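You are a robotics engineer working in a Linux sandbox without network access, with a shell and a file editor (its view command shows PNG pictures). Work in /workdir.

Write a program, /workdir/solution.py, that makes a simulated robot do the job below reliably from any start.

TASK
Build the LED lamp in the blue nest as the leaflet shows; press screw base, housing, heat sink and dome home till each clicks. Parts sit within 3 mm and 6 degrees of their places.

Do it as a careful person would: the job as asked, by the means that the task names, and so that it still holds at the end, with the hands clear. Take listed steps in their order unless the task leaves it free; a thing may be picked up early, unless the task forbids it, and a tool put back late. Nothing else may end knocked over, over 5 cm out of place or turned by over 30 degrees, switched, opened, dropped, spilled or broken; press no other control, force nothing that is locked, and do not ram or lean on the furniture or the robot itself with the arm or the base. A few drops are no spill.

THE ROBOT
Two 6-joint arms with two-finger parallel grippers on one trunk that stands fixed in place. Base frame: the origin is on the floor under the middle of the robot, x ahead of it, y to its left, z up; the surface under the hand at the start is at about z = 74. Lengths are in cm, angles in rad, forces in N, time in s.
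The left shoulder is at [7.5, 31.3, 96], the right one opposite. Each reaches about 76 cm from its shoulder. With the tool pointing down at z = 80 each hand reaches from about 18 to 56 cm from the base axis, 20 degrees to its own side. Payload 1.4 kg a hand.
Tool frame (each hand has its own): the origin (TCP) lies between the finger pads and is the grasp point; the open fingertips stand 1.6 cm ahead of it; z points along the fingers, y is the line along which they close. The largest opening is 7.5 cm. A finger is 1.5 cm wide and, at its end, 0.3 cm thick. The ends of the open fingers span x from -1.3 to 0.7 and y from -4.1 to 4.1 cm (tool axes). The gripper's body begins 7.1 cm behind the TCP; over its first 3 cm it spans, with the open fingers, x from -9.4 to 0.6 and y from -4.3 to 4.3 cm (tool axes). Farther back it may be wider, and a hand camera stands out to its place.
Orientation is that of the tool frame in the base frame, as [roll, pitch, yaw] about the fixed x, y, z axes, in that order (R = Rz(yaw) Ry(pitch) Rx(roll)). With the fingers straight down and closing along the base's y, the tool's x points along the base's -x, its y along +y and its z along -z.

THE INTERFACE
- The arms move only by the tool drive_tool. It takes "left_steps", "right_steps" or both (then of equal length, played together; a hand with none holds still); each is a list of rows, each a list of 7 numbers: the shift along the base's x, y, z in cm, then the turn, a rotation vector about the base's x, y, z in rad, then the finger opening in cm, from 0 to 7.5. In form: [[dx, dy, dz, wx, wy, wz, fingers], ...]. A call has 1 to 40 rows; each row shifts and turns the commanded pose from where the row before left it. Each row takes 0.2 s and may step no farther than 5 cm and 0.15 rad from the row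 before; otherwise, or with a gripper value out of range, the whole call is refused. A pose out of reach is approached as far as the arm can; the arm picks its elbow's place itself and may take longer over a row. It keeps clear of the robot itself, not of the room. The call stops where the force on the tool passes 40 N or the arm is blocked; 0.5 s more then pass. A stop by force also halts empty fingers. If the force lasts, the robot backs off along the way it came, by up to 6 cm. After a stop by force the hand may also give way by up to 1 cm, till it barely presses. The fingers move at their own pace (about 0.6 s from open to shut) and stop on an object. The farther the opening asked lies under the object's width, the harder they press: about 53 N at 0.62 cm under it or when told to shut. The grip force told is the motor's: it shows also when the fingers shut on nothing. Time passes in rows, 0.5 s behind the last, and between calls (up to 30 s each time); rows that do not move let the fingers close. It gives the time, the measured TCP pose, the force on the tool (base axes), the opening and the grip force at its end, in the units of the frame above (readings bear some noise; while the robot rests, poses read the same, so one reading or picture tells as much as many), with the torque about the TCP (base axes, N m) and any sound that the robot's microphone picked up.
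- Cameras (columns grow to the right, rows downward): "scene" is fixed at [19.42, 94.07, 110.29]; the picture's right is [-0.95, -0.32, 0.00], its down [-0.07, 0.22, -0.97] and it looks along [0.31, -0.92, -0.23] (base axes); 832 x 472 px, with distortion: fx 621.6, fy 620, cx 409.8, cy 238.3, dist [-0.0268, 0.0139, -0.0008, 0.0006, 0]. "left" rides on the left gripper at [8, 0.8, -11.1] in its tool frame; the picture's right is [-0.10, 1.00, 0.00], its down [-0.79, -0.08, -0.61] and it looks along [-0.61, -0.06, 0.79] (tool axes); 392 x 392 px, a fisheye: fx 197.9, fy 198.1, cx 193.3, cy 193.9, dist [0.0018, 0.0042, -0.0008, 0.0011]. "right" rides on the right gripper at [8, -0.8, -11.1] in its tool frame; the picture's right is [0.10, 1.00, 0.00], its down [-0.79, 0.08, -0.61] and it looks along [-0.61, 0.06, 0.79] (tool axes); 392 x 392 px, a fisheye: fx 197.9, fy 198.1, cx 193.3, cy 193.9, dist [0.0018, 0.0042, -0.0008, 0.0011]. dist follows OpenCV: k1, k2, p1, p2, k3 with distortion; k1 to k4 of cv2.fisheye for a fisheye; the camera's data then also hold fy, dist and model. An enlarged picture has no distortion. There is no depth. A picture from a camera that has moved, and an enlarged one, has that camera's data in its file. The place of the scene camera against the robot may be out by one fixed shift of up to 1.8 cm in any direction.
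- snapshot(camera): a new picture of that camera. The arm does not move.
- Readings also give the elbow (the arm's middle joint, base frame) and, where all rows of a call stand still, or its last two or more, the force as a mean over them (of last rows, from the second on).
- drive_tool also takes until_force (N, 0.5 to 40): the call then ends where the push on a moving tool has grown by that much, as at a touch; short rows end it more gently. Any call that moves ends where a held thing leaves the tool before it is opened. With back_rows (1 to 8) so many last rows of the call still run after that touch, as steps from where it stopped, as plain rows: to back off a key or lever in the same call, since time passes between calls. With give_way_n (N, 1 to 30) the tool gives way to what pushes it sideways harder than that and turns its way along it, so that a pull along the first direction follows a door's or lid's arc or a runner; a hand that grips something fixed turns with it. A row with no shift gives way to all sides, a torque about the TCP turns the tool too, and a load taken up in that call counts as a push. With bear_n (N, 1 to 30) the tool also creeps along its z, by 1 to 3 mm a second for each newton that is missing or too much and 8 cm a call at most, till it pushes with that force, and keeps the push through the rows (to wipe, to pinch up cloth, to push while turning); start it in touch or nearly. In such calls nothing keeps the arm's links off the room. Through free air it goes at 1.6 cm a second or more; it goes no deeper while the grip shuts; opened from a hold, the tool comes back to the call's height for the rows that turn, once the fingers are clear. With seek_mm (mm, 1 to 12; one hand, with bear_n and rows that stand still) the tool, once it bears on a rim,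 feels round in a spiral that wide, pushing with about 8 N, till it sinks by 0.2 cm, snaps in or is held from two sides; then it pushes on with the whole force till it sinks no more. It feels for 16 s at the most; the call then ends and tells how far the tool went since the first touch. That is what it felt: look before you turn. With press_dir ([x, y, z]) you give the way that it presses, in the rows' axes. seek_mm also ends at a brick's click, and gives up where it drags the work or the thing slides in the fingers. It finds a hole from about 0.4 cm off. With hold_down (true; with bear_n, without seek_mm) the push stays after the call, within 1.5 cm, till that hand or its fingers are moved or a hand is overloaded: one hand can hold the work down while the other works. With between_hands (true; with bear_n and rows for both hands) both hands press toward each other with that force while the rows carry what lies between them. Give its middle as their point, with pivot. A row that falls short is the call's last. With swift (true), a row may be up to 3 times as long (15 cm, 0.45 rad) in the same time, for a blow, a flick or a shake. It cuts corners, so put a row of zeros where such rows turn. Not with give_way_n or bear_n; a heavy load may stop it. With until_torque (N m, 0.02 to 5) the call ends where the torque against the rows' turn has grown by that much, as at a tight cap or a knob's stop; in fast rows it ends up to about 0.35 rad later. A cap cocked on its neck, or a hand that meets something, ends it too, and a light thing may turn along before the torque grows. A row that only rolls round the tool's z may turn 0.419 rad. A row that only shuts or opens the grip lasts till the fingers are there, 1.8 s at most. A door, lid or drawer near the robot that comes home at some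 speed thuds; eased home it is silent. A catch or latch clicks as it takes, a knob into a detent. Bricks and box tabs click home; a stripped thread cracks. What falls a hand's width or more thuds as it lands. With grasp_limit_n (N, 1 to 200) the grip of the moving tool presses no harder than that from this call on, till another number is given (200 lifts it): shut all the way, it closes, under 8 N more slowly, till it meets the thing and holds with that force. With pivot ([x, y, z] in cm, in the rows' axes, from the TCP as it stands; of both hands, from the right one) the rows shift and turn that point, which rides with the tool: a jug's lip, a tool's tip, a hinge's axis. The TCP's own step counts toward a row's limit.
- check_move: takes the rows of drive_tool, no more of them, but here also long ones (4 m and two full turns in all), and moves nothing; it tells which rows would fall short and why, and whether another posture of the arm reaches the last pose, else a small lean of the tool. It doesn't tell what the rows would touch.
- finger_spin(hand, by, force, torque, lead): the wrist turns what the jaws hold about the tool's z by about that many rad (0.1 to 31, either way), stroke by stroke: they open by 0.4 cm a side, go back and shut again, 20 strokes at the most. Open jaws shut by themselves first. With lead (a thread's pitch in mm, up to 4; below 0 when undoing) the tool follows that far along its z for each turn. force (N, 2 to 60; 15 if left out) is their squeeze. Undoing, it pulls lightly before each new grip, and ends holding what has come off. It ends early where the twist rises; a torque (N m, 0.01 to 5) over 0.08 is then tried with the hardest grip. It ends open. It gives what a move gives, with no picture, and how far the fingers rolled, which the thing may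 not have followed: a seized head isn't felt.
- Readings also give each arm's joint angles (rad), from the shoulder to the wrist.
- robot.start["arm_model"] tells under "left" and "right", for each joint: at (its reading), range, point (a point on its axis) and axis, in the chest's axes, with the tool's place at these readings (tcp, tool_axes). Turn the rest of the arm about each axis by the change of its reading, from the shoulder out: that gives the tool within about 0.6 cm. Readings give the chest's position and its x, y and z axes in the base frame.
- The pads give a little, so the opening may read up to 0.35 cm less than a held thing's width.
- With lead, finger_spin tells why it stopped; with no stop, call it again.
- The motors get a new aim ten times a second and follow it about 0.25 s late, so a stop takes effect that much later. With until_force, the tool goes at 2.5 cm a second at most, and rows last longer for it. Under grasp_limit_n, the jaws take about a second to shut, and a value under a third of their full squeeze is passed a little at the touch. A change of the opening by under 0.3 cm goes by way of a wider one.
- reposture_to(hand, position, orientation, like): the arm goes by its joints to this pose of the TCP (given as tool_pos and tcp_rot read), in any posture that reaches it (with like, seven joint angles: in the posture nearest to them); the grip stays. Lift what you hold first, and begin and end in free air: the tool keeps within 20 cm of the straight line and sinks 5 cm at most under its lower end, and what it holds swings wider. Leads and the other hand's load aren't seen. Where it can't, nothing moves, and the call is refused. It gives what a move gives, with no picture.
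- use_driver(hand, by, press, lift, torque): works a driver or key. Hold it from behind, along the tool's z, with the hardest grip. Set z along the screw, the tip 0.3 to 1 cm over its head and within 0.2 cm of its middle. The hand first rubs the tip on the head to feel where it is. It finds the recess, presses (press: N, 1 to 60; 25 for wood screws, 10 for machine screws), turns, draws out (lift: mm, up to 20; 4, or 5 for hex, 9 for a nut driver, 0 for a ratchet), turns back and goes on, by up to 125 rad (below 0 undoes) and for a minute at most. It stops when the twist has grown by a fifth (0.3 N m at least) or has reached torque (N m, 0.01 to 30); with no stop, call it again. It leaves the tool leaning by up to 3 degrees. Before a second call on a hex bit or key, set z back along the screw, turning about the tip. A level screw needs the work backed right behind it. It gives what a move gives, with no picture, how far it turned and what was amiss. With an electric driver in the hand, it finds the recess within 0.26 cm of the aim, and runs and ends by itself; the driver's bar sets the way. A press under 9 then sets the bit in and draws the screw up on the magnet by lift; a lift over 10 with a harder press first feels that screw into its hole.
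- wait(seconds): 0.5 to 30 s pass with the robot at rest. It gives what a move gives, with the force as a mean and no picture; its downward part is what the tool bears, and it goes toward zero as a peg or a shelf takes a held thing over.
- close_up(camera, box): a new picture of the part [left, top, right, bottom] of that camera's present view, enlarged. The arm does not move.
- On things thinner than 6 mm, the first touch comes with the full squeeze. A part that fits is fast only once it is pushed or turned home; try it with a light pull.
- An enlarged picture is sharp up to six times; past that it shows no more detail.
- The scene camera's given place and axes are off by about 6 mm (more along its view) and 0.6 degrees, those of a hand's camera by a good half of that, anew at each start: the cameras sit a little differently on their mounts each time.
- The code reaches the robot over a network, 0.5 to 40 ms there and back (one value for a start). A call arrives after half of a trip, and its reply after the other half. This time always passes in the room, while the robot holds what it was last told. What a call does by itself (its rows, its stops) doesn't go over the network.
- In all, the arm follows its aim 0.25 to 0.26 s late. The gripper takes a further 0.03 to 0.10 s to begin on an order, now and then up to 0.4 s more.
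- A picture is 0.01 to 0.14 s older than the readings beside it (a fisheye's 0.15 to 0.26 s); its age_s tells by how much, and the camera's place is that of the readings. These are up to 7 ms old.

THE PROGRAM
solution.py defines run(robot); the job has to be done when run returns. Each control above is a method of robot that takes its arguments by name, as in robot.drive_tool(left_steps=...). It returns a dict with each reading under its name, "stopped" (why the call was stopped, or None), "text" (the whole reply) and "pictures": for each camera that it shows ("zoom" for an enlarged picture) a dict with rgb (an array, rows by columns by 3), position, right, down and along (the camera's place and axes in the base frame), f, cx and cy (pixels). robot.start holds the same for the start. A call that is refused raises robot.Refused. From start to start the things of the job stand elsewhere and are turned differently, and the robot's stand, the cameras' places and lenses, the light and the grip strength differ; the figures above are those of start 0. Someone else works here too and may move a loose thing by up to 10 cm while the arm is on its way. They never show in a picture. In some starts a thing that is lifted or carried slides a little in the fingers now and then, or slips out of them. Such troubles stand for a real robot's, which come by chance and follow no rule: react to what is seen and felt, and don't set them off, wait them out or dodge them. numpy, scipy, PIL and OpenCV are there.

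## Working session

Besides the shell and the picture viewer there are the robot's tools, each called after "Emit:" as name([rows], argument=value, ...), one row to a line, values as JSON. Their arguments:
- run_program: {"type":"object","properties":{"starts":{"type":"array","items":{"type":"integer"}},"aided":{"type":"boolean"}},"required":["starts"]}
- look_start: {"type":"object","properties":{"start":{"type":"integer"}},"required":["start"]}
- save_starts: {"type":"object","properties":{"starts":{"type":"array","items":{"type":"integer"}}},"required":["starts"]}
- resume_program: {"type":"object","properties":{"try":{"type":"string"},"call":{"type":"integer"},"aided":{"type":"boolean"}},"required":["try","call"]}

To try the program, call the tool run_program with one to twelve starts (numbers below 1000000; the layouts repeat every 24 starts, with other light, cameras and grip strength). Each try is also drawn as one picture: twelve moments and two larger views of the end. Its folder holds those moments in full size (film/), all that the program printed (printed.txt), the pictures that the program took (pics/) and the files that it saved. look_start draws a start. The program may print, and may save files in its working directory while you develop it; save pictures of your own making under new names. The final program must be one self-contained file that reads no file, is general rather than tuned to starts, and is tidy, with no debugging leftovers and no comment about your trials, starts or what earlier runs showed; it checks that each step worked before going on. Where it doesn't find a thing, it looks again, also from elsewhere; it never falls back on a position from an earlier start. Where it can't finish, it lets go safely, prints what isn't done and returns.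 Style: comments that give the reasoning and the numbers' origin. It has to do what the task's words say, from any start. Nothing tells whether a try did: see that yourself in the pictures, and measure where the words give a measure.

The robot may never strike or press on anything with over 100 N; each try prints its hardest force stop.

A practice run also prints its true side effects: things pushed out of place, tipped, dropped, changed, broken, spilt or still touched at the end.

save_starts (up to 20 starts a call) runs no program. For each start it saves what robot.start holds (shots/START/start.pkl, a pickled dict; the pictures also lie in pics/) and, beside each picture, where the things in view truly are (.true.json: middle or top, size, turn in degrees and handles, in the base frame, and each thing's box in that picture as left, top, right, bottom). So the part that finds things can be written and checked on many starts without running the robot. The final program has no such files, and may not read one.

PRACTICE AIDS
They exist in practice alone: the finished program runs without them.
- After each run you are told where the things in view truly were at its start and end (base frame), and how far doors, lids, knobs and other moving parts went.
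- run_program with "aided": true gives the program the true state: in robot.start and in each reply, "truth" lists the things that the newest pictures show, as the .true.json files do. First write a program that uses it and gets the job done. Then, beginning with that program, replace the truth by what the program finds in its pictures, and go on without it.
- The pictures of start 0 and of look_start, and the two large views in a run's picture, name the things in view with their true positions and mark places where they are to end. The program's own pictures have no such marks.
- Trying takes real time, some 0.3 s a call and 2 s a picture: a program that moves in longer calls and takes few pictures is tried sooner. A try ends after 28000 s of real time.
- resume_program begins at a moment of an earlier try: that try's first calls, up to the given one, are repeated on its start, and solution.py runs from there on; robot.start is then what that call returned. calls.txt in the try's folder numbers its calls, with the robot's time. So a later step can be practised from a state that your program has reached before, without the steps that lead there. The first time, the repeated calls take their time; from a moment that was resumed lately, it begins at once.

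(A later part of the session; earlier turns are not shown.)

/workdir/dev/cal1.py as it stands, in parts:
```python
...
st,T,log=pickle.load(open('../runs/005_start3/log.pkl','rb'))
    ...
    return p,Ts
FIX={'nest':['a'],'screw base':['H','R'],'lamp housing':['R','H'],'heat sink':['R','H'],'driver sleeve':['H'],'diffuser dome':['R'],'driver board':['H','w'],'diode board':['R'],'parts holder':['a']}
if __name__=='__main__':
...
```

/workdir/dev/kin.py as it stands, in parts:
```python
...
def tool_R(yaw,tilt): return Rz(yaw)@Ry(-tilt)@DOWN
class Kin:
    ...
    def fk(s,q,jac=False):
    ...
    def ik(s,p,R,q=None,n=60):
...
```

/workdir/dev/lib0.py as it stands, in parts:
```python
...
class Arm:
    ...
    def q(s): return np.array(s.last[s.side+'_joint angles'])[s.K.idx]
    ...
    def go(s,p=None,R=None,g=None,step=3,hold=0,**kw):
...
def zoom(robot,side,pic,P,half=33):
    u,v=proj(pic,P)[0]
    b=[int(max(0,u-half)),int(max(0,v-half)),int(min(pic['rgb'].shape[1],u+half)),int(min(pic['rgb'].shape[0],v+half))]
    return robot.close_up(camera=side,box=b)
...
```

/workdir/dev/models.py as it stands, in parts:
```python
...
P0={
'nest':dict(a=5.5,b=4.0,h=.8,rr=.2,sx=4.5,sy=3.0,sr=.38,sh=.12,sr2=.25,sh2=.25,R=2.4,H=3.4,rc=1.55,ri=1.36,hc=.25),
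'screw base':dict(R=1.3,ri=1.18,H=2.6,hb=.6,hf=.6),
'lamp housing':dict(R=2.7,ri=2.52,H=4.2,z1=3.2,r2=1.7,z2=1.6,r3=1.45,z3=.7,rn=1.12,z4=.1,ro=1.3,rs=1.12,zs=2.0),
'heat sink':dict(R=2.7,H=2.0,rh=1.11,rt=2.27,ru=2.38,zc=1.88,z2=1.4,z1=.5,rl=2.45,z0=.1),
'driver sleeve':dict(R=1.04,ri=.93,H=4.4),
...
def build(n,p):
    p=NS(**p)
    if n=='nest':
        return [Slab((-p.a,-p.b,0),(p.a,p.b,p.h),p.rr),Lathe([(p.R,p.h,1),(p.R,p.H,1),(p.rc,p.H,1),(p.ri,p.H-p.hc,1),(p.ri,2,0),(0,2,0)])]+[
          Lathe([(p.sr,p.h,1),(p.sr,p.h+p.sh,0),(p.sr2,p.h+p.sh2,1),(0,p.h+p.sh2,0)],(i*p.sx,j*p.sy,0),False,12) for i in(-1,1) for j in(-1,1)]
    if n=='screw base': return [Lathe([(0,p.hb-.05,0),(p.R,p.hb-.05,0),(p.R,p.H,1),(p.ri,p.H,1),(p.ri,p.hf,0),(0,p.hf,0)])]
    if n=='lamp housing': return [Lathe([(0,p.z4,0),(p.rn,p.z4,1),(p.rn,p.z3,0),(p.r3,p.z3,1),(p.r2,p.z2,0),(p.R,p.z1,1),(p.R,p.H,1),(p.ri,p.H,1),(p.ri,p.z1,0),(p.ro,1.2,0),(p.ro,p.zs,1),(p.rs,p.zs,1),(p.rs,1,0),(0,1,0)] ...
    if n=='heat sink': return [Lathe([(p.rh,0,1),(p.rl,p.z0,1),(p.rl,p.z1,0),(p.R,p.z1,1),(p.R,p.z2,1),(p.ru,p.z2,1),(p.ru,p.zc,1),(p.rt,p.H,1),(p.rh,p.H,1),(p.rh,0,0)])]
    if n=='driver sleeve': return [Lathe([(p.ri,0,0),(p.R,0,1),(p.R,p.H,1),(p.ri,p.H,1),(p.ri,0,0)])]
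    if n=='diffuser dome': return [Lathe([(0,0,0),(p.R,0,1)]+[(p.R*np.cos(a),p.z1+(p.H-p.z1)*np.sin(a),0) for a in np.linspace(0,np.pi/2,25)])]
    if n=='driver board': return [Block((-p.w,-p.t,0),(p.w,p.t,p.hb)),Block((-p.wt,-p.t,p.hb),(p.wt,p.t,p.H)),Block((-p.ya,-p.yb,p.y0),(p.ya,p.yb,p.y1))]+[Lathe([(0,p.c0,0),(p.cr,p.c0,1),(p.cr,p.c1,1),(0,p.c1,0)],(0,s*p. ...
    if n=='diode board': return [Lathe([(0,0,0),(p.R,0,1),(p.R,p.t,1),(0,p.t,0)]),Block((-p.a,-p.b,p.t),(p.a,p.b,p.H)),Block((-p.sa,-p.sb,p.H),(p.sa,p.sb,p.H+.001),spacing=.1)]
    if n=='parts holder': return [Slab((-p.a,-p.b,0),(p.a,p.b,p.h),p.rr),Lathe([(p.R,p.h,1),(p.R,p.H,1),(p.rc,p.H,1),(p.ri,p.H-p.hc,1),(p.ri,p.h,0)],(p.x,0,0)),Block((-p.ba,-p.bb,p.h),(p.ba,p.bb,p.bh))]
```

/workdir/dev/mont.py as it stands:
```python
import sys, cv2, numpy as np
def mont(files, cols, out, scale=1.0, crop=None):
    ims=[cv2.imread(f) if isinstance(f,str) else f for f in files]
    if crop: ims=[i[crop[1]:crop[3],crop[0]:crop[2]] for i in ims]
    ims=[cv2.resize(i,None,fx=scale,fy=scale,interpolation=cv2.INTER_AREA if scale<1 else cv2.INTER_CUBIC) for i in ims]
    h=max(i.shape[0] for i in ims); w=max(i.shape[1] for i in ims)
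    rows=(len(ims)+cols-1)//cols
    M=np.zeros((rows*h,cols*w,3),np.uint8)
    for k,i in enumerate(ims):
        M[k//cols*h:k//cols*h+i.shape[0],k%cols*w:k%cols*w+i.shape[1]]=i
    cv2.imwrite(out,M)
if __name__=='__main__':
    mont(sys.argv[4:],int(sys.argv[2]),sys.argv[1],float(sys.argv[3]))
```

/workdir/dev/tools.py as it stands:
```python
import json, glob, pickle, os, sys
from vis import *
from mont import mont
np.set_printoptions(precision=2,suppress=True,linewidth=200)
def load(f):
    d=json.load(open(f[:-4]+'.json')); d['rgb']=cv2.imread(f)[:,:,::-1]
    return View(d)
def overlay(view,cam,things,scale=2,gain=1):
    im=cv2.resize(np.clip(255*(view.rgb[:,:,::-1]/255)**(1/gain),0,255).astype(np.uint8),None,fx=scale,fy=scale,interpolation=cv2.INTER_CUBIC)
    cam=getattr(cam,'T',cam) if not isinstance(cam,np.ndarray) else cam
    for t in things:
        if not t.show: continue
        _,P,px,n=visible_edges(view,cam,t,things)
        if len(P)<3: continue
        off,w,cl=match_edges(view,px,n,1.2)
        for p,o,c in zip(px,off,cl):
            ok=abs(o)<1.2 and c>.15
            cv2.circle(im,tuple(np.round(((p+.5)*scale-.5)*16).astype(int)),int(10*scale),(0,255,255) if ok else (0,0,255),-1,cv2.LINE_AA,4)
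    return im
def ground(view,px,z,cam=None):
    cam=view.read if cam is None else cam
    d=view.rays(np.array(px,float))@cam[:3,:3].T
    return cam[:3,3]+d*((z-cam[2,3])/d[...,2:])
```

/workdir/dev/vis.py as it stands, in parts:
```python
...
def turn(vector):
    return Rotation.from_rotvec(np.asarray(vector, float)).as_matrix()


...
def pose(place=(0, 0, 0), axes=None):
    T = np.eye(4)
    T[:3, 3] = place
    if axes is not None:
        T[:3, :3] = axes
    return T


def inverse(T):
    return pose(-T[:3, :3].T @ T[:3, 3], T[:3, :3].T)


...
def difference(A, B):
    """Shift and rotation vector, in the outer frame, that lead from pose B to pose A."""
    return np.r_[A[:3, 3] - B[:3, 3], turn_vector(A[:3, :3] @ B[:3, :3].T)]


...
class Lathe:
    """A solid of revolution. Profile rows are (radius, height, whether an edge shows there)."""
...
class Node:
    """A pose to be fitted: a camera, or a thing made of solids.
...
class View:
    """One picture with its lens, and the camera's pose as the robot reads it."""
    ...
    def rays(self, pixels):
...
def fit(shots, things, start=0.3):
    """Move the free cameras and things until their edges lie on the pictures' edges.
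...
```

View /tmp/m.png

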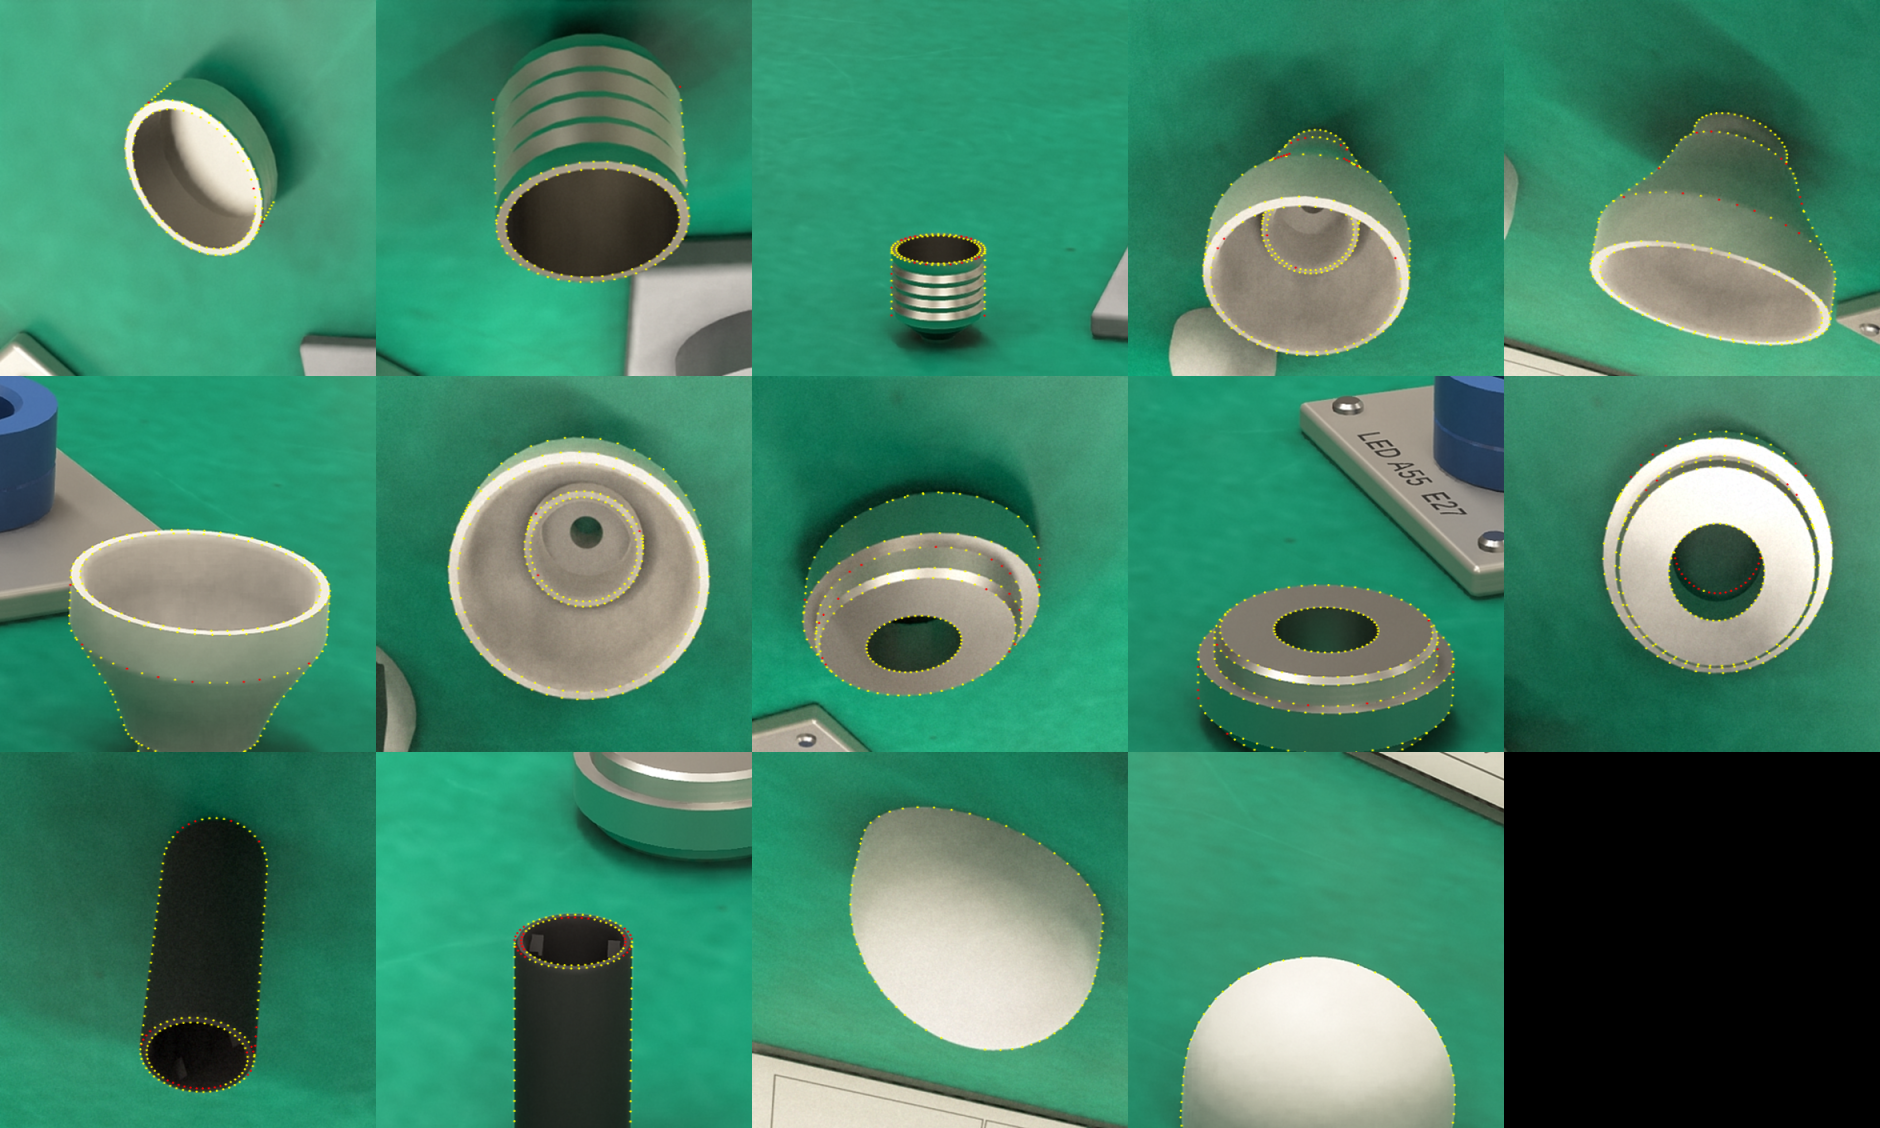

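```bash
cd /workdir/dev; export OMP_NUM_THREADS=1 OPENBLAS_NUM_THREADS=1; python3 - <<'EOF'
import re
s=open('models.py').read()
s=re.sub(r"'nest':dict\(.*\)","'nest':dict(a=5.5,b=4.0,h=.8,rr=.15,sx=4.55,sy=3.05,sr=.4,sh=.12,sr2=.29,sh2=.23,R=2.4,H=3.4,rc=1.55,ri=1.35,hc=.21)",s)
s=re.sub(r"'driver sleeve':dict\(.*\)","'driver sleeve':dict(R=1.05,ri=.9,H=4.4,rt=1.0,ct=.08,rb=.98,cb=.08)",s)
s=s.replace("Lathe([(p.ri,0,0),(p.R,0,1),(p.R,p.H,1),(p.ri,p.H,1),(p.ri,0,0)])","Lathe([(p.ri,0,0),(p.rb,0,0),(p.R,p.cb,1),(p.R,p.H-p.ct,0),(p.rt,p.H,1),(p.ri,p.H,1),(p.ri,0,0)])")
open('models.py','w').write(s)
s=open('cal1.py').read()
s=s.replace("'nest':['a']","'nest':['R']").replace("'driver sleeve':['H']","'driver sleeve':['H','R']")
open('cal1.py','w').write(s)
EOF
python3 cal1.py nest sleeve | grep -v "^  "; python3 cal1.py board holder
python3 - <<'EOF'
from tools import *
from models import *
log=pickle.load(open('../runs/004_start3/log.pkl','rb'))
S=build('nest',P0['nest']); N=pose([45.7,-4.6,74],turn([0,0,np.radians(-89.5)]))
az=np.arctan2(25,39.5); B=turn([0,0,az]).T
E=None
for ax,d,r,z in log:
    v=View(z); tool=pose(r['right_tool_pos'],Rotation.from_euler('xyz',r['right_tcp_rot']).as_matrix())
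    c=Node(v.read if E is None else E@v.read,(),1,.05); fit([(v,c)],[Node(N,S)],.3 if E is None else .1)
    if E is None: E=c.T@inverse(v.read); t0=tool
    true=inverse(E)@c.T@inverse(v.read)@tool; e=difference(true,tool)
    print(ax,d,'read',B@(tool[:3,3]-t0[:3,3]),'true-read',B@e[:3],np.degrees(B@e[3:]))
i=cv2.imread('/tmp/m.png')
t=[i[y:y+470,x:x+470] for y in range(0,i.shape[0],470) for x in range(0,1880,470)]
mont([t[k] for k in (1,2,3,6,7,8,10,11,13,17)],5,'/tmp/m.png',.8)
EOF
```

```text
nest a=5.467(4) b=3.936(4) h=0.870(6) rr=0.116(11) sx=4.545(3) sy=3.022(2) sr=0.409(3) sh=0.120(100) sr2=0.295(2) sh2=0.226(3) H=3.457(5) rc=1.547(2) ri=1.354(2) hc=0.212(3)
driver sleeve ri=0.898(1) rt=1.000(2) ct=0.107(23) rb=0.980(100) cb=-0.111(9)
driver board t=0.005(1) hb=4.236(7) wt=0.398(1) ya=0.377(2) yb=0.493(4) y0=1.391(23) y1=2.219(16) cr=0.252(2) cy=0.372(4) c0=2.725(13) c1=3.755(8)
   17 [-0.76  0.79  0.22] [1.21 0.83 1.68] 0.94
   18 [-0.82  0.92 -0.29] [1.8  1.13 1.3 ] 0.95
   19 [-0.98  0.51 -0.69] [2.55 1.93 4.53] 0.91
   20 [-0.32  1.09 -0.35] [-0.49  0.12 -5.57] 0.94
   22 [-0.13  0.72  0.23] [1.62 1.5  2.75] 0.91
   23 [0.14 0.96 0.53] [ 0.5   2.11 -7.99] 0.65
   25 [ 31.84  14.7  -73.2 ] [-37.11  11.3   -5.67] 0.62
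   sc [ -6.6  -13.84   4.8 ] [22.34 -9.97  4.76] 0.53
diode board t=0.162(3) a=0.804(1) b=0.584(1) H=1.056(3) sa=0.453(2) sb=0.132(1)
   18 [-0.64  0.77 -0.22] [ 1.89  1.36 -1.02] 0.96
   19 [-0.88  0.4  -0.51] [ 2.33  1.71 -0.65] 0.98
   20 [-0.2   0.99 -0.31] [ 1.33  0.8  -1.04] 0.98
   23 [0.37 0.95 0.78] [ 1.34  1.78 -1.63] 0.96
   sc [-0.4  -0.32 -1.88] [-0.37  0.51  0.68] 0.90
parts holder b=3.214(4) h=0.810(9) rr=0.204(19) x=5.384(7) R=2.016(3) H=2.026(8) rc=1.538(3) ri=1.402(3) hc=0.165(3) ba=1.240(4) bb=0.715(2) bh=2.053(8)
   18 [-0.83  0.79 -0.33] [ 3.04  0.78 -0.1 ] 0.89
   19 [-1.02  0.38 -0.7 ] [3.12 0.85 0.24] 0.89
   20 [-0.13 -0.12 -1.33] [-1.36  0.52 -2.89] 0.79
   sc [-0.26 -0.03 -1.96] [-0.48  0.4   0.67] 0.95
   23 [0.05 0.9  0.59] [ 1.55  1.58 -1.75] 0.87
   25 [-0.6  -0.19  0.45] [ 1.24  1.82 -1.72] 0.84
   sc [-0.2   0.11 -2.03] [-0.4   0.43  0.65] 0.97
0 0.1 read [0. 0. 0.] true-read [ 0. -0.  0.] [-0. -0.  0.]
0 0.2 read [ 0.09  0.09 -0.06] true-read [-0.01 -0.08 -0.04] [ 0.06  0.05 -0.06]
0 0.3 read [ 0.27  0.1  -0.04] true-read [-0.04 -0.13 -0.03] [ 0.06  0.05 -0.06]
0 0.4 read [ 0.41  0.17 -0.01] true-read [-0.05 -0.14 -0.02] [ 0.07  0.04 -0.12]
0 0.5 read [ 0.45  0.14 -0.03] true-read [ 0.03 -0.11 -0.04] [ 0.06  0.03 -0.11]
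0 0.6 read [0.49 0.09 0.01] true-read [-0.01 -0.08 -0.13] [ 0.07  0.02 -0.06]
0 0.5 read [0.52 0.07 0.  ] true-read [-0.01 -0.06 -0.08] [0.09 0.1  0.01]
0 0.4 read [0.51 0.06 0.01] true-read [ 0.01 -0.02 -0.1 ] [0.07 0.11 0.04]
0 0.3 read [ 0.35  0.14 -0.17] true-read [ 0.05 -0.11 -0.04] [ 0.05 -0.01 -0.07]
0 0.2 read [ 0.11  0.16 -0.41] true-read [ 0.03 -0.09 -0.06] [ 0.03  0.   -0.1 ]
0 0.1 read [ 0.1   0.15 -0.43] true-read [ 0.01 -0.09 -0.08] [ 0.05  0.04 -0.05]
0 0 read [-0.05  0.11 -0.56] true-read [-0.02 -0.07 -0.09] [ 0.04  0.07 -0.01]
0 -0.1 read [-0.23  0.07 -0.66] true-read [-0.02 -0.05 -0.06] [ 0.01 -0.02  0.02]
0 -0.2 read [-0.24  0.07 -0.65] true-read [-0.04 -0.04 -0.09] [0.01 0.01 0.04]
0 -0.3 read [-0.29  0.1  -0.61] true-read [-0.02 -0.1  -0.08] [-0.02  0.04 -0.06]
0 -0.2 read [-0.3   0.13 -0.63] true-read [-0.02 -0.13 -0.07] [ 0.02 -0.05 -0.06]
0 -0.1 read [-0.27  0.15 -0.58] true-read [-0.02 -0.15 -0.12] [ 0.02 -0.01 -0.07]
0 0 read [-0.15  0.13 -0.53] true-read [-0.07 -0.1  -0.11] [-0.01  0.06 -0.08]
1 0.1 read [-0.16  0.23 -0.51] true-read [-0.02 -0.12 -0.05] [ 0.05  0.06 -0.03]
1 0.2 read [-0.15  0.26 -0.5 ] true-read [-0.02 -0.12 -0.07] [ 0.03  0.03 -0.08]
1 0.3 read [-0.17  0.46 -0.51] true-read [-0.   -0.13 -0.06] [ 0.06  0.02 -0.09]
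1 0.4 read [-0.17  0.52 -0.53] true-read [-0.01 -0.15 -0.05] [ 0.07 -0.03 -0.04]
1 0.5 read [-0.16  0.66 -0.52] true-read [-0.01 -0.13 -0.04] [ 0.06 -0.03 -0.04]
1 0.6 read [-0.06  0.73 -0.41] true-read [-0.09 -0.17 -0.11] [ 0.05  0.05 -0.07]
1 0.5 read [-0.06  0.73 -0.4 ] true-read [-0.01 -0.11 -0.06] [ 0.07 -0.03 -0.07]
1 0.4 read [-0.06  0.65 -0.42] true-read [-0.02 -0.02 -0.06] [ 0.06 -0.04  0.02]
1 0.3 read [-0.04  0.55 -0.4 ] true-read [-0.02  0.09 -0.07] [ 0.04 -0.03  0.11]
1 0.2 read [-0.05  0.52 -0.42] true-read [-0.01  0.11 -0.06] [ 0.06 -0.03  0.13]
1 0.1 read [-0.07  0.45 -0.42] true-read [-0.    0.15 -0.05] [ 0.05 -0.03  0.14]
1 0 read [-0.05  0.34 -0.41] true-read [-0.    0.12 -0.07] [ 0.05 -0.08  0.17]
1 -0.1 read [-0.05  0.32 -0.43] true-read [-0.01  0.05 -0.04] [ 0.1  -0.07  0.1 ]
1 -0.2 read [-0.04  0.12 -0.41] true-read [-0.01  0.11 -0.05] [ 0.03 -0.02  0.18]
1 -0.3 read [-0.05  0.02 -0.39] true-read [-0.01  0.14 -0.08] [ 0.05 -0.03  0.21]
1 -0.2 read [-0.04  0.06 -0.38] true-read [-0.01  0.06 -0.05] [0.03 0.05 0.15]
1 -0.1 read [-0.06  0.1  -0.41] true-read [-0.01  0.04 -0.06] [0.01 0.04 0.09]
1 0 read [-0.06  0.15 -0.42] true-read [-0.01 -0.05 -0.05] [ 0.02  0.04 -0.01]
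2 0.1 read [-0.06  0.19 -0.39] true-read [-0.01 -0.09 -0.08] [ 0.04 -0.02 -0.03]
2 0.2 read [-0.06  0.07 -0.37] true-read [-0.    0.04 -0.08] [-0.01  0.    0.1 ]
2 0.3 read [-0.11  0.14 -0.33] true-read [ 0.01 -0.02 -0.07] [ 0.02 -0.04  0.11]
2 0.4 read [-0.11  0.16 -0.33] true-read [-0.01 -0.05 -0.07] [ 0.   -0.01  0.01]
2 0.5 read [-0.12  0.21 -0.19] true-read [-0.01 -0.08 -0.14] [ 0.03  0.06 -0.  ]
2 0.6 read [-0.11  0.21 -0.18] true-read [-0.03 -0.08 -0.1 ] [ 0.03  0.01 -0.03]
2 0.5 read [-0.11  0.19 -0.16] true-read [-0.02 -0.06 -0.09] [ 0.02  0.04 -0.  ]
2 0.4 read [-0.11  0.16 -0.18] true-read [-0.02 -0.03 -0.08] [-0.02  0.02 -0.03]
2 0.3 read [-0.1   0.16 -0.18] true-read [-0.02 -0.03 -0.07] [0.06 0.03 0.1 ]
2 0.2 read [-0.08  0.18 -0.18] true-read [-0.01 -0.06 -0.06] [0.03 0.05 0.03]
2 0.1 read [-0.04  0.16 -0.19] true-read [ 0.   -0.05 -0.06] [0.01 0.03 0.01]
2 0 read [-0.05  0.15 -0.2 ] true-read [ 0.01 -0.04 -0.05] [0.02 0.04 0.04]
2 -0.1 read [ 0.01  0.15 -0.2 ] true-read [-0.01 -0.03 -0.03] [ 0.04 -0.01  0.05]
2 -0.2 read [ 0.03  0.22 -0.22] true-read [-0.01 -0.07 -0.04] [ 0.03 -0.02 -0.03]
2 -0.3 read [ 0.07  0.25 -0.23] true-read [ 0.01 -0.1  -0.05] [0.15 0.03 0.09]
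2 -0.2 read [ 0.03  0.28 -0.24] true-read [ 0.   -0.11 -0.1 ] [ 0.08  0.04 -0.05]
2 -0.1 read [ 0.02  0.19 -0.28] true-read [ 0.01 -0.06 -0.06] [ 0.04 -0.01  0.  ]
2 0 read [ 0.04  0.19 -0.24] true-read [ 0.01 -0.07 -0.07] [0.09 0.   0.03]
```

View /tmp/m.png

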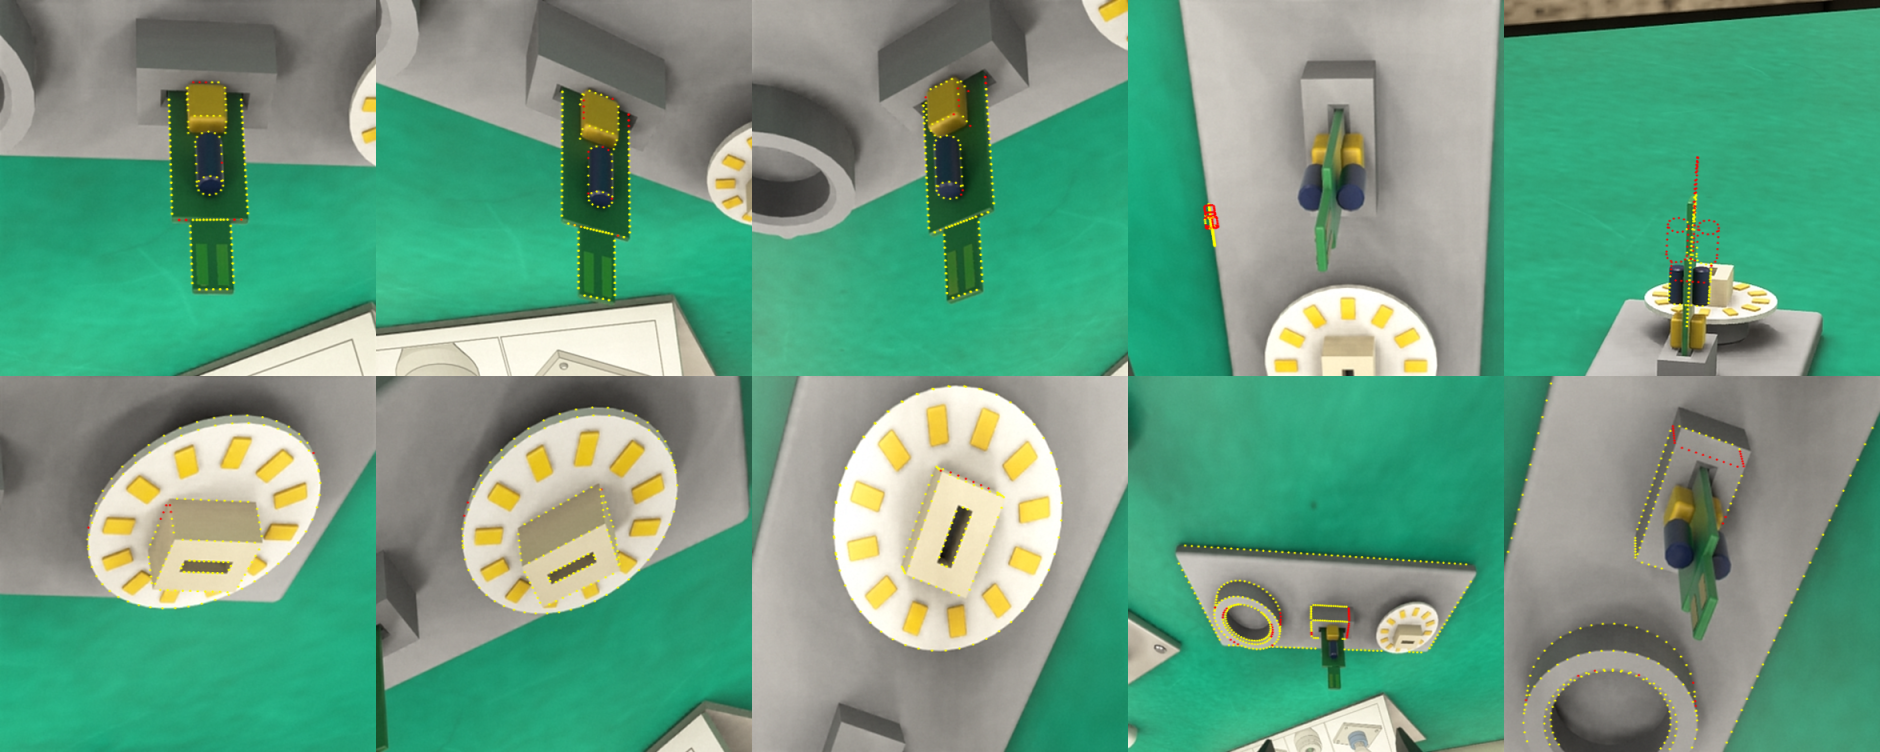

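```bash
cd /workdir; cat > solution.py <<'EOF'
import sys, os; sys.path.insert(0,'/workdir/dev')
from lib0 import *
def run(robot):
    A=Arm(robot,'right'); L=Arm(robot,'left')
    c=np.array([45.6,-4.5,77]); az=np.arctan2(c[1]+30,c[0]-6)
    A.go([c[0],c[1],92],tool_R(az,.5)); A.go([c[0],c[1],84],tool_R(az,.5))
    pic=robot.snapshot(camera='right')['pictures']['right']
    q0,_=A.K.ik(A.p,A.R,A.q()); rng=np.random.default_rng(0)
    log=[]; d=np.zeros(6); s=rng.choice([-1,1],6); lim=rng.uniform(.012,.028,6)
    for k in range(130):
        d+=s*rng.uniform(0,.005,6)*(k%5!=4)
        f=s*d>lim; s[f]*=-1; lim[f]=rng.uniform(.012,.028,f.sum())
        r=A.go(*A.K.fk(q0+d),hold=1)
        z=zoom(robot,'right',pic,c-[0,0,2],78)['pictures']['zoom']
        log.append((q0+d,r,z))
    F=[]
    A.go([40,0,84],tool_R(np.radians(45),.5),g=7.5,hold=2)
    for g in (7.5,0):
        A.go(g=g,hold=4)
        L.go([32,8,92],tool_R(np.radians(-45),.6)); r=L.go([32,8,88],hold=2)
        pic=robot.snapshot(camera='left')['pictures']['left']
        F.append((r,pic,zoom(robot,'left',pic,A.p+[0,0,2],45)['pictures']['zoom'],[robot.close_up(camera='right',box=b)['pictures']['zoom'] for b in ([110,150,176,216],[215,160,281,226],[160,150,226,216])]))
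    pickle.dump((robot.start,log,F),open('log.pkl','wb'))
EOF
```

```text
(no output)
```

Emit:
run_program(starts=[3], aided=true)

```text
start 3: the program ran to its end; ended at 138 s after 280 calls; force stops 0; side effects: none; picture: runs/006_start3/film.png
truly, at the start (base frame, cm): driver sleeve middle [29.4, -26.7, 76.2], turned 151.0 degrees; driver board middle [53.2, 12.6, 77.7], turned -123.0 degrees; diode board middle [56.0, 17.0, 76.3], turned -123.0 degrees; screw base middle [42.0, 8.7, 75.3], turned 168.0 degrees; lamp housing middle [45.4, -18.2, 76.1], turned 97.0 degrees; heat sink middle [36.6, -14.7, 75.0], turned 82.0 degrees; diffuser dome middle [53.7, -23.1, 75.9], turned 177.0 degrees; parts holder middle [53.2, 12.6, 75.0], turned -123.0 degrees
truly, at the end (base frame, cm): driver sleeve middle [29.4, -26.7, 76.2], turned 151.0 degrees; driver board middle [53.2, 12.6, 77.7], turned -123.0 degrees; diode board middle [56.0, 17.0, 76.3], turned -123.0 degrees; screw base middle [42.0, 8.7, 75.3], turned 168.0 degrees; lamp housing middle [45.4, -18.2, 76.1], turned 97.0 degrees; heat sink middle [36.6, -14.7, 75.0], turned 82.0 degrees; diffuser dome middle [53.7, -23.1, 75.9], turned 177.0 degrees; parts holder middle [53.2, 12.6, 75.0], turned -123.0 degrees; leaflet middle [77.6, -6.9, 87.3], turned -83.0 degrees
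```

```bash
cd /workdir/dev; export OMP_NUM_THREADS=1 OPENBLAS_NUM_THREADS=1; python3 -c "import matplotlib" ; cat > fr.py <<'EOF'
from tools import *
from models import *
from kin import Kin
st,log,F=pickle.load(open('../runs/006_start3/log.pkl','rb'))
K=Kin(st,'right')
S=build('nest',P0['nest']); N=pose([45.7,-4.6,74],turn([0,0,np.radians(-89.5)]))
E=None; D=[]
for qc,r,z in log:
    v=View(z); tool=pose(r['right_tool_pos'],Rotation.from_euler('xyz',r['right_tcp_rot']).as_matrix())
    c=Node(v.read if E is None else E@v.read,(),1,.05); fit([(v,c)],[Node(N,S)],.3 if E is None else .15)
    if E is None: E=c.T@inverse(v.read)
    true=inverse(E)@c.T@inverse(v.read)@tool
    D.append([qc,K.ik(tool[:3,3],tool[:3,:3],qc)[0],K.ik(true[:3,3],true[:3,:3],qc)[0],np.array(r['right_joint angles'])[K.idx]])
D=(np.array(D)-log[0][0])*1000; np.save('/tmp/D.npy',D)
im=np.full((6*210,1340,3),255,np.uint8)
for j in range(6):
    y0=j*210+105
    for g in range(-30,31,10): cv2.line(im,(0,y0-3*g),(1340,y0-3*g),(225,225,225))
    for k,col in enumerate([(0,0,0),(255,0,0),(0,0,255)]):
        cv2.polylines(im,[np.c_[np.arange(130)*10+20,y0-3*D[:,k,j]].astype(np.int32)],False,col,1,cv2.LINE_AA)
    dr=np.diff(D[:,1,j]); dc=np.diff(D[:,0,j]); lag=(D[:,0,j]-D[:,1,j])[1:]; pl=(D[:,1,j]-D[:,2,j])[1:]; dt=np.diff(D[:,2,j])
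    up=(dr>1)&(dc>0); dn=(dr<-1)&(dc<0)
    print(j,'lag up %.1f±%.1f dn %.1f±%.1f'%(lag[up].mean(),lag[up].std(),lag[dn].mean(),lag[dn].std()),'play up %.1f±%.1f dn %.1f±%.1f'%(pl[up&(dt>1)].mean(),pl[up&(dt>1)].std(),pl[dn&(dt<-1)].mean(),pl[dn&(dt<-1)].std()),'ik-jr',(D[:,1,j]-D[:,3,j]).mean().round(2),(D[:,1,j]-D[:,3,j]).std().round(2))
cv2.imwrite('/tmp/m.png',im)
print(K.fk(log[0][0],True)[2])
mont([x['rgb'][:,:,::-1] for x in (F[0][1],F[0][2],F[1][2],F[0][3][0],F[0][3][1],F[1][3][2])],3,'/tmp/m2.png',1.25)
EOF
python3 fr.py
```

```text
0 lag up 3.1±1.6 dn -0.6±1.7 play up -0.5±0.9 dn -5.7±0.9 ik-jr 0.68 0.73
1 lag up 4.6±2.1 dn -7.8±2.3 play up -0.1±2.1 dn -0.4±1.4 ik-jr 0.03 0.85
2 lag up 3.6±2.9 dn 0.7±3.4 play up -1.3±2.6 dn -0.2±2.0 ik-jr 0.29 1.39
3 lag up -1.6±4.3 dn -3.4±3.4 play up 1.5±2.3 dn 0.4±3.0 ik-jr -0.18 1.28
4 lag up 4.6±4.0 dn -1.6±3.2 play up 1.2±1.7 dn -1.1±1.3 ik-jr 0.08 1.05
5 lag up 3.6±2.2 dn -1.8±2.3 play up 0.7±1.0 dn -0.1±0.8 ik-jr 0.22 0.85
[[-25.71 -10.19 -28.56 -19.44   9.07  -2.41]
 [ 39.52  -6.64 -18.59 -12.66 -13.94   3.69]
 [  0.   -45.14 -30.42  -7.66   0.01  -0.  ]
 [  0.    -0.55  -0.55  -0.55  -0.74   0.4 ]
 [  0.     0.84   0.84   0.84  -0.48   0.26]
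 [  1.     0.     0.     0.    -0.48  -0.88]]Traceback (most recent call last):
  File "<string>", line 1, in <module>
    import matplotlib
ModuleNotFoundError: No module named 'matplotlib'
```

View /tmp/m.png

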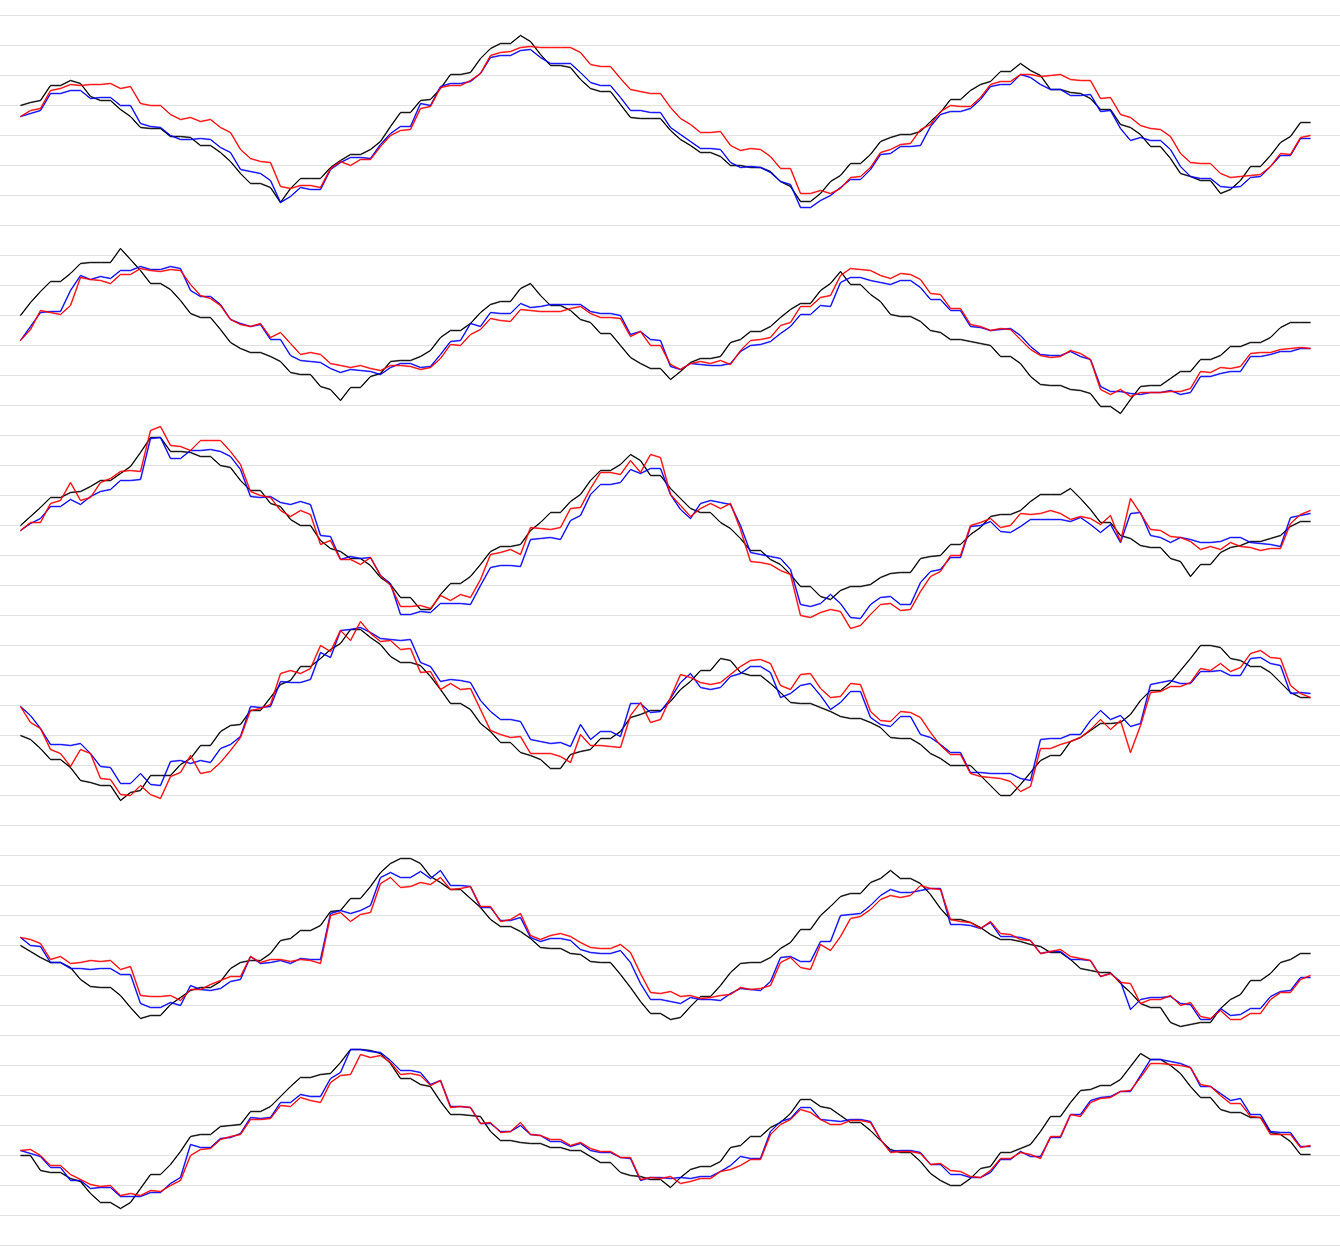

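View /tmp/m2.png

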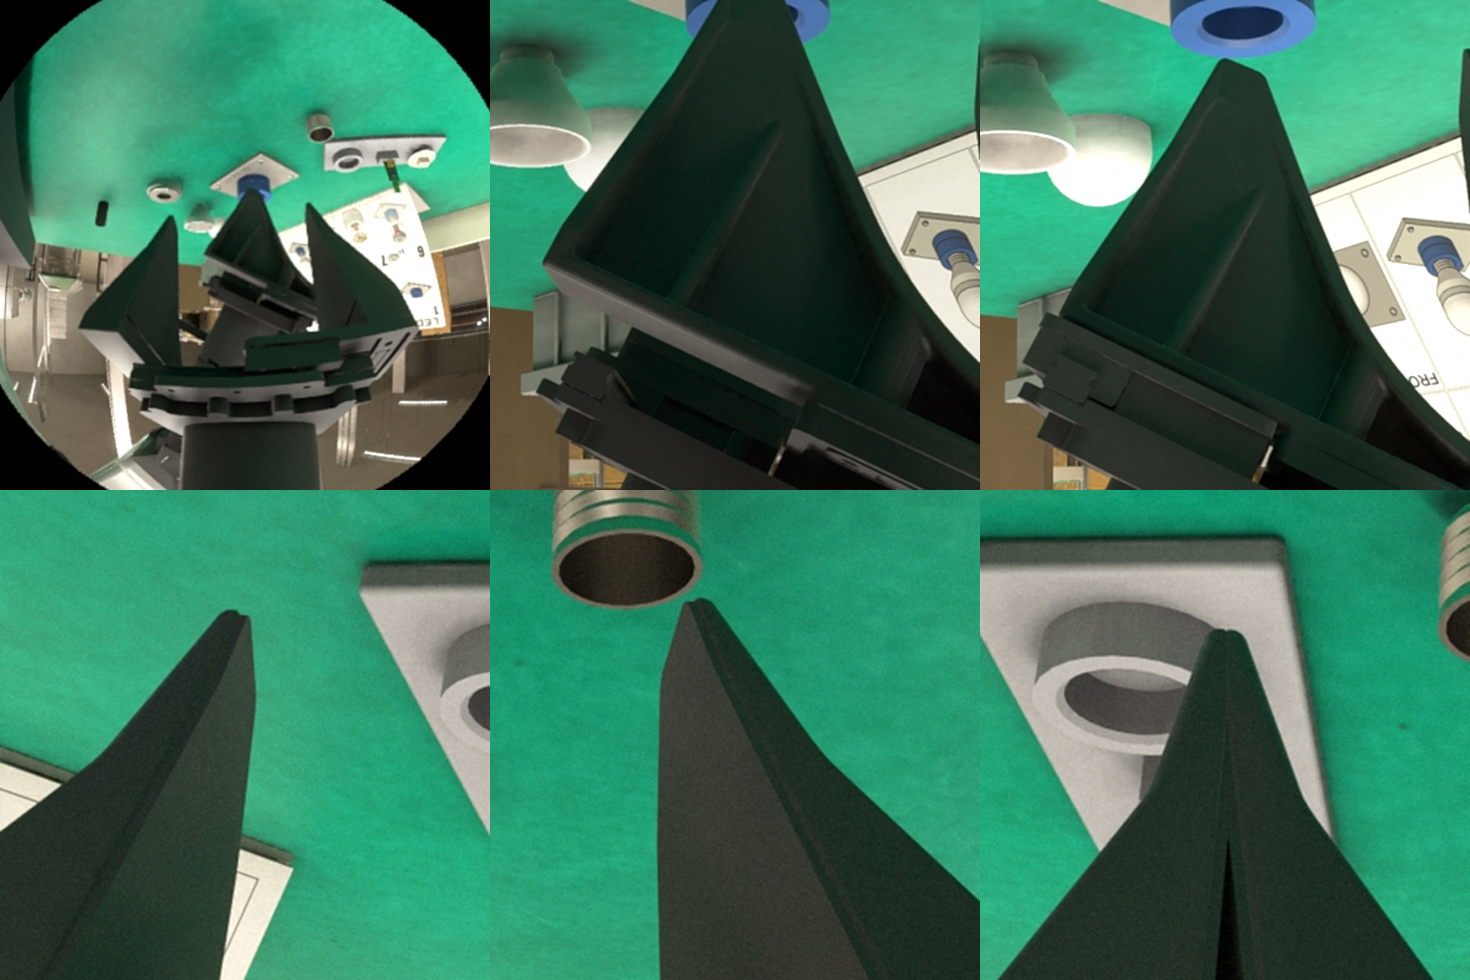

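```bash
cd /workdir/dev; export OMP_NUM_THREADS=1 OPENBLAS_NUM_THREADS=1; cat > fr2.py <<'EOF'
from tools import *
from kin import Kin
st,log,F=pickle.load(open('../runs/006_start3/log.pkl','rb'))
K=Kin(st,'right'); D=np.load('/tmp/D.npy'); J=K.fk(log[0][0],True)[2]
az=np.arctan2(25.5,39.6); B=turn([0,0,az]).T
X=D@(B@J[:3]).T/100
Fo=np.array([B@r['right_contact_force'] for _,r,_ in log])
im=np.full((3*300,1340,3),255,np.uint8)
for j in range(3):
    y0=j*300+150
    for g in range(-12,13,2): cv2.line(im,(0,y0-10*g),(1340,y0-10*g),(225,225,225))
    for y,col in ((X[:,0,j],(0,0,0)),(X[:,1,j],(255,0,0)),(X[:,2,j],(0,0,255)),(Fo[:,j]/2,(0,200,0))):
        cv2.polylines(im,[np.c_[np.arange(130)*10+20,y0-10*y].astype(np.int32)],False,col,1,cv2.LINE_AA)
cv2.imwrite('/tmp/m.png',im)
def tool(r): return pose(r['right_tool_pos'],Rotation.from_euler('xyz',r['right_tcp_rot']).as_matrix())
def bp(r,pic,pts,off,axis,val):
    v=View(pic); C=inverse(tool(r))@v.read; d=v.rays((np.array(pts)-off+.5)/1.25-.5)@C[:3,:3].T
    return C[:3,3]+d*((val-C[axis,3])/d[:,axis:axis+1])
print(bp(F[0][0],F[0][3][0],[(238,613),(249,618),(255,695),(245,830),(225,975)],(0,490),1,-3.75))
print(bp(F[0][0],F[0][3][1],[(692,601),(682,605),(661,682),(657,830),(660,975)],(490,490),1,3.75))
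print(bp(F[0][0],F[0][3][0],[(238,613),(222,612),(95,762),(0,832),(170,780),(50,975)],(0,490),0,.7))
print(bp(F[0][0],F[0][3][1],[(692,601),(710,601),(825,758),(975,900),(760,760),(870,975)],(490,490),0,.7))
print(bp(F[1][0],F[1][3][2],[(1227,630),(1241,633),(1305,800),(1420,975),(1212,633),(1152,798),(1012,975),(1228,840),(1240,975)],(980,490),0,.7))
print(bp(F[1][0],F[1][2],[(1222,56),(1264,74),(1310,190),(1350,280),(1400,360),(1465,428),(1080,272)],(980,0),1,0))
# platform's edge from two scene pictures
v=load('../shots/0/pics/000_scene.png'); w=load('../shots/9/pics/000_scene.png')
for z in (84,86,88): print(z,ground(v,[(643,371),(636,221)],z).tolist(), ground(w,[(272/.75,(1338-1062)/.75),(178/.75,(1371-1062)/.75)],z).round(1).tolist())
EOF
python3 fr2.py
```

```text
[[ 1.16 -3.75  0.64]
 [ 0.86 -3.75  1.06]
 [-0.08 -3.75  1.06]
 [-1.24 -3.75  0.19]
 [-2.16 -3.75 -1.08]]
[[ 0.76  3.75  1.3 ]
 [ 0.54  3.75  1.57]
 [-0.47  3.75  1.51]
 [-1.64  3.75  0.25]
 [-2.56  3.75 -1.11]]
[[ 0.7  -3.95  1.42]
 [ 0.7  -4.12  1.42]
 [ 0.7  -4.6  -1.38]
 [ 0.7  -5.05 -2.43]
 [ 0.7  -3.9  -1.55]
 [ 0.7  -4.14 -4.01]]
[[ 0.7   3.79  1.4 ]
 [ 0.7   4.    1.43]
 [ 0.7   4.5  -1.28]
 [ 0.7   5.25 -3.09]
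 [ 0.7   3.84 -1.39]
 [ 0.7   4.05 -4.02]]
[[ 0.7  -0.06  1.41]
 [ 0.7   0.08  1.37]
 [ 0.7   0.61 -1.32]
 [ 0.7   1.38 -3.37]
 [ 0.7  -0.21  1.32]
 [ 0.7  -0.68 -1.46]
 [ 0.7  -1.59 -3.67]
 [ 0.7  -0.05 -1.95]
 [ 0.7   0.04 -3.5 ]]
[[ 0.94  0.    2.68]
 [-0.26  0.    2.65]
 [-2.57  0.    0.25]
 [-4.34  0.   -1.44]
 [-6.12  0.   -2.72]
 [-8.02  0.   -3.54]
 [ 1.68  0.   -3.95]]
84 [[15.614023441635737, 34.121573144201506, 84.0], [14.839683218839049, -42.44062105313955, 84.0]] [[16.5, -41.6, 84.0], [-0.1, -42.8, 84.0]]
86 [[15.903561407277751, 38.682122924026416, 86.0], [15.18812877084825, -32.055636568305786, 86.0]] [[15.2, -44.4, 86.0], [-0.7, -45.6, 86.0]]
88 [[16.193099372919765, 43.242672703851326, 88.0], [15.53657432285745, -21.670652083472064, 88.0]] [[14.0, -47.2, 88.0], [-1.2, -48.3, 88.0]]
```

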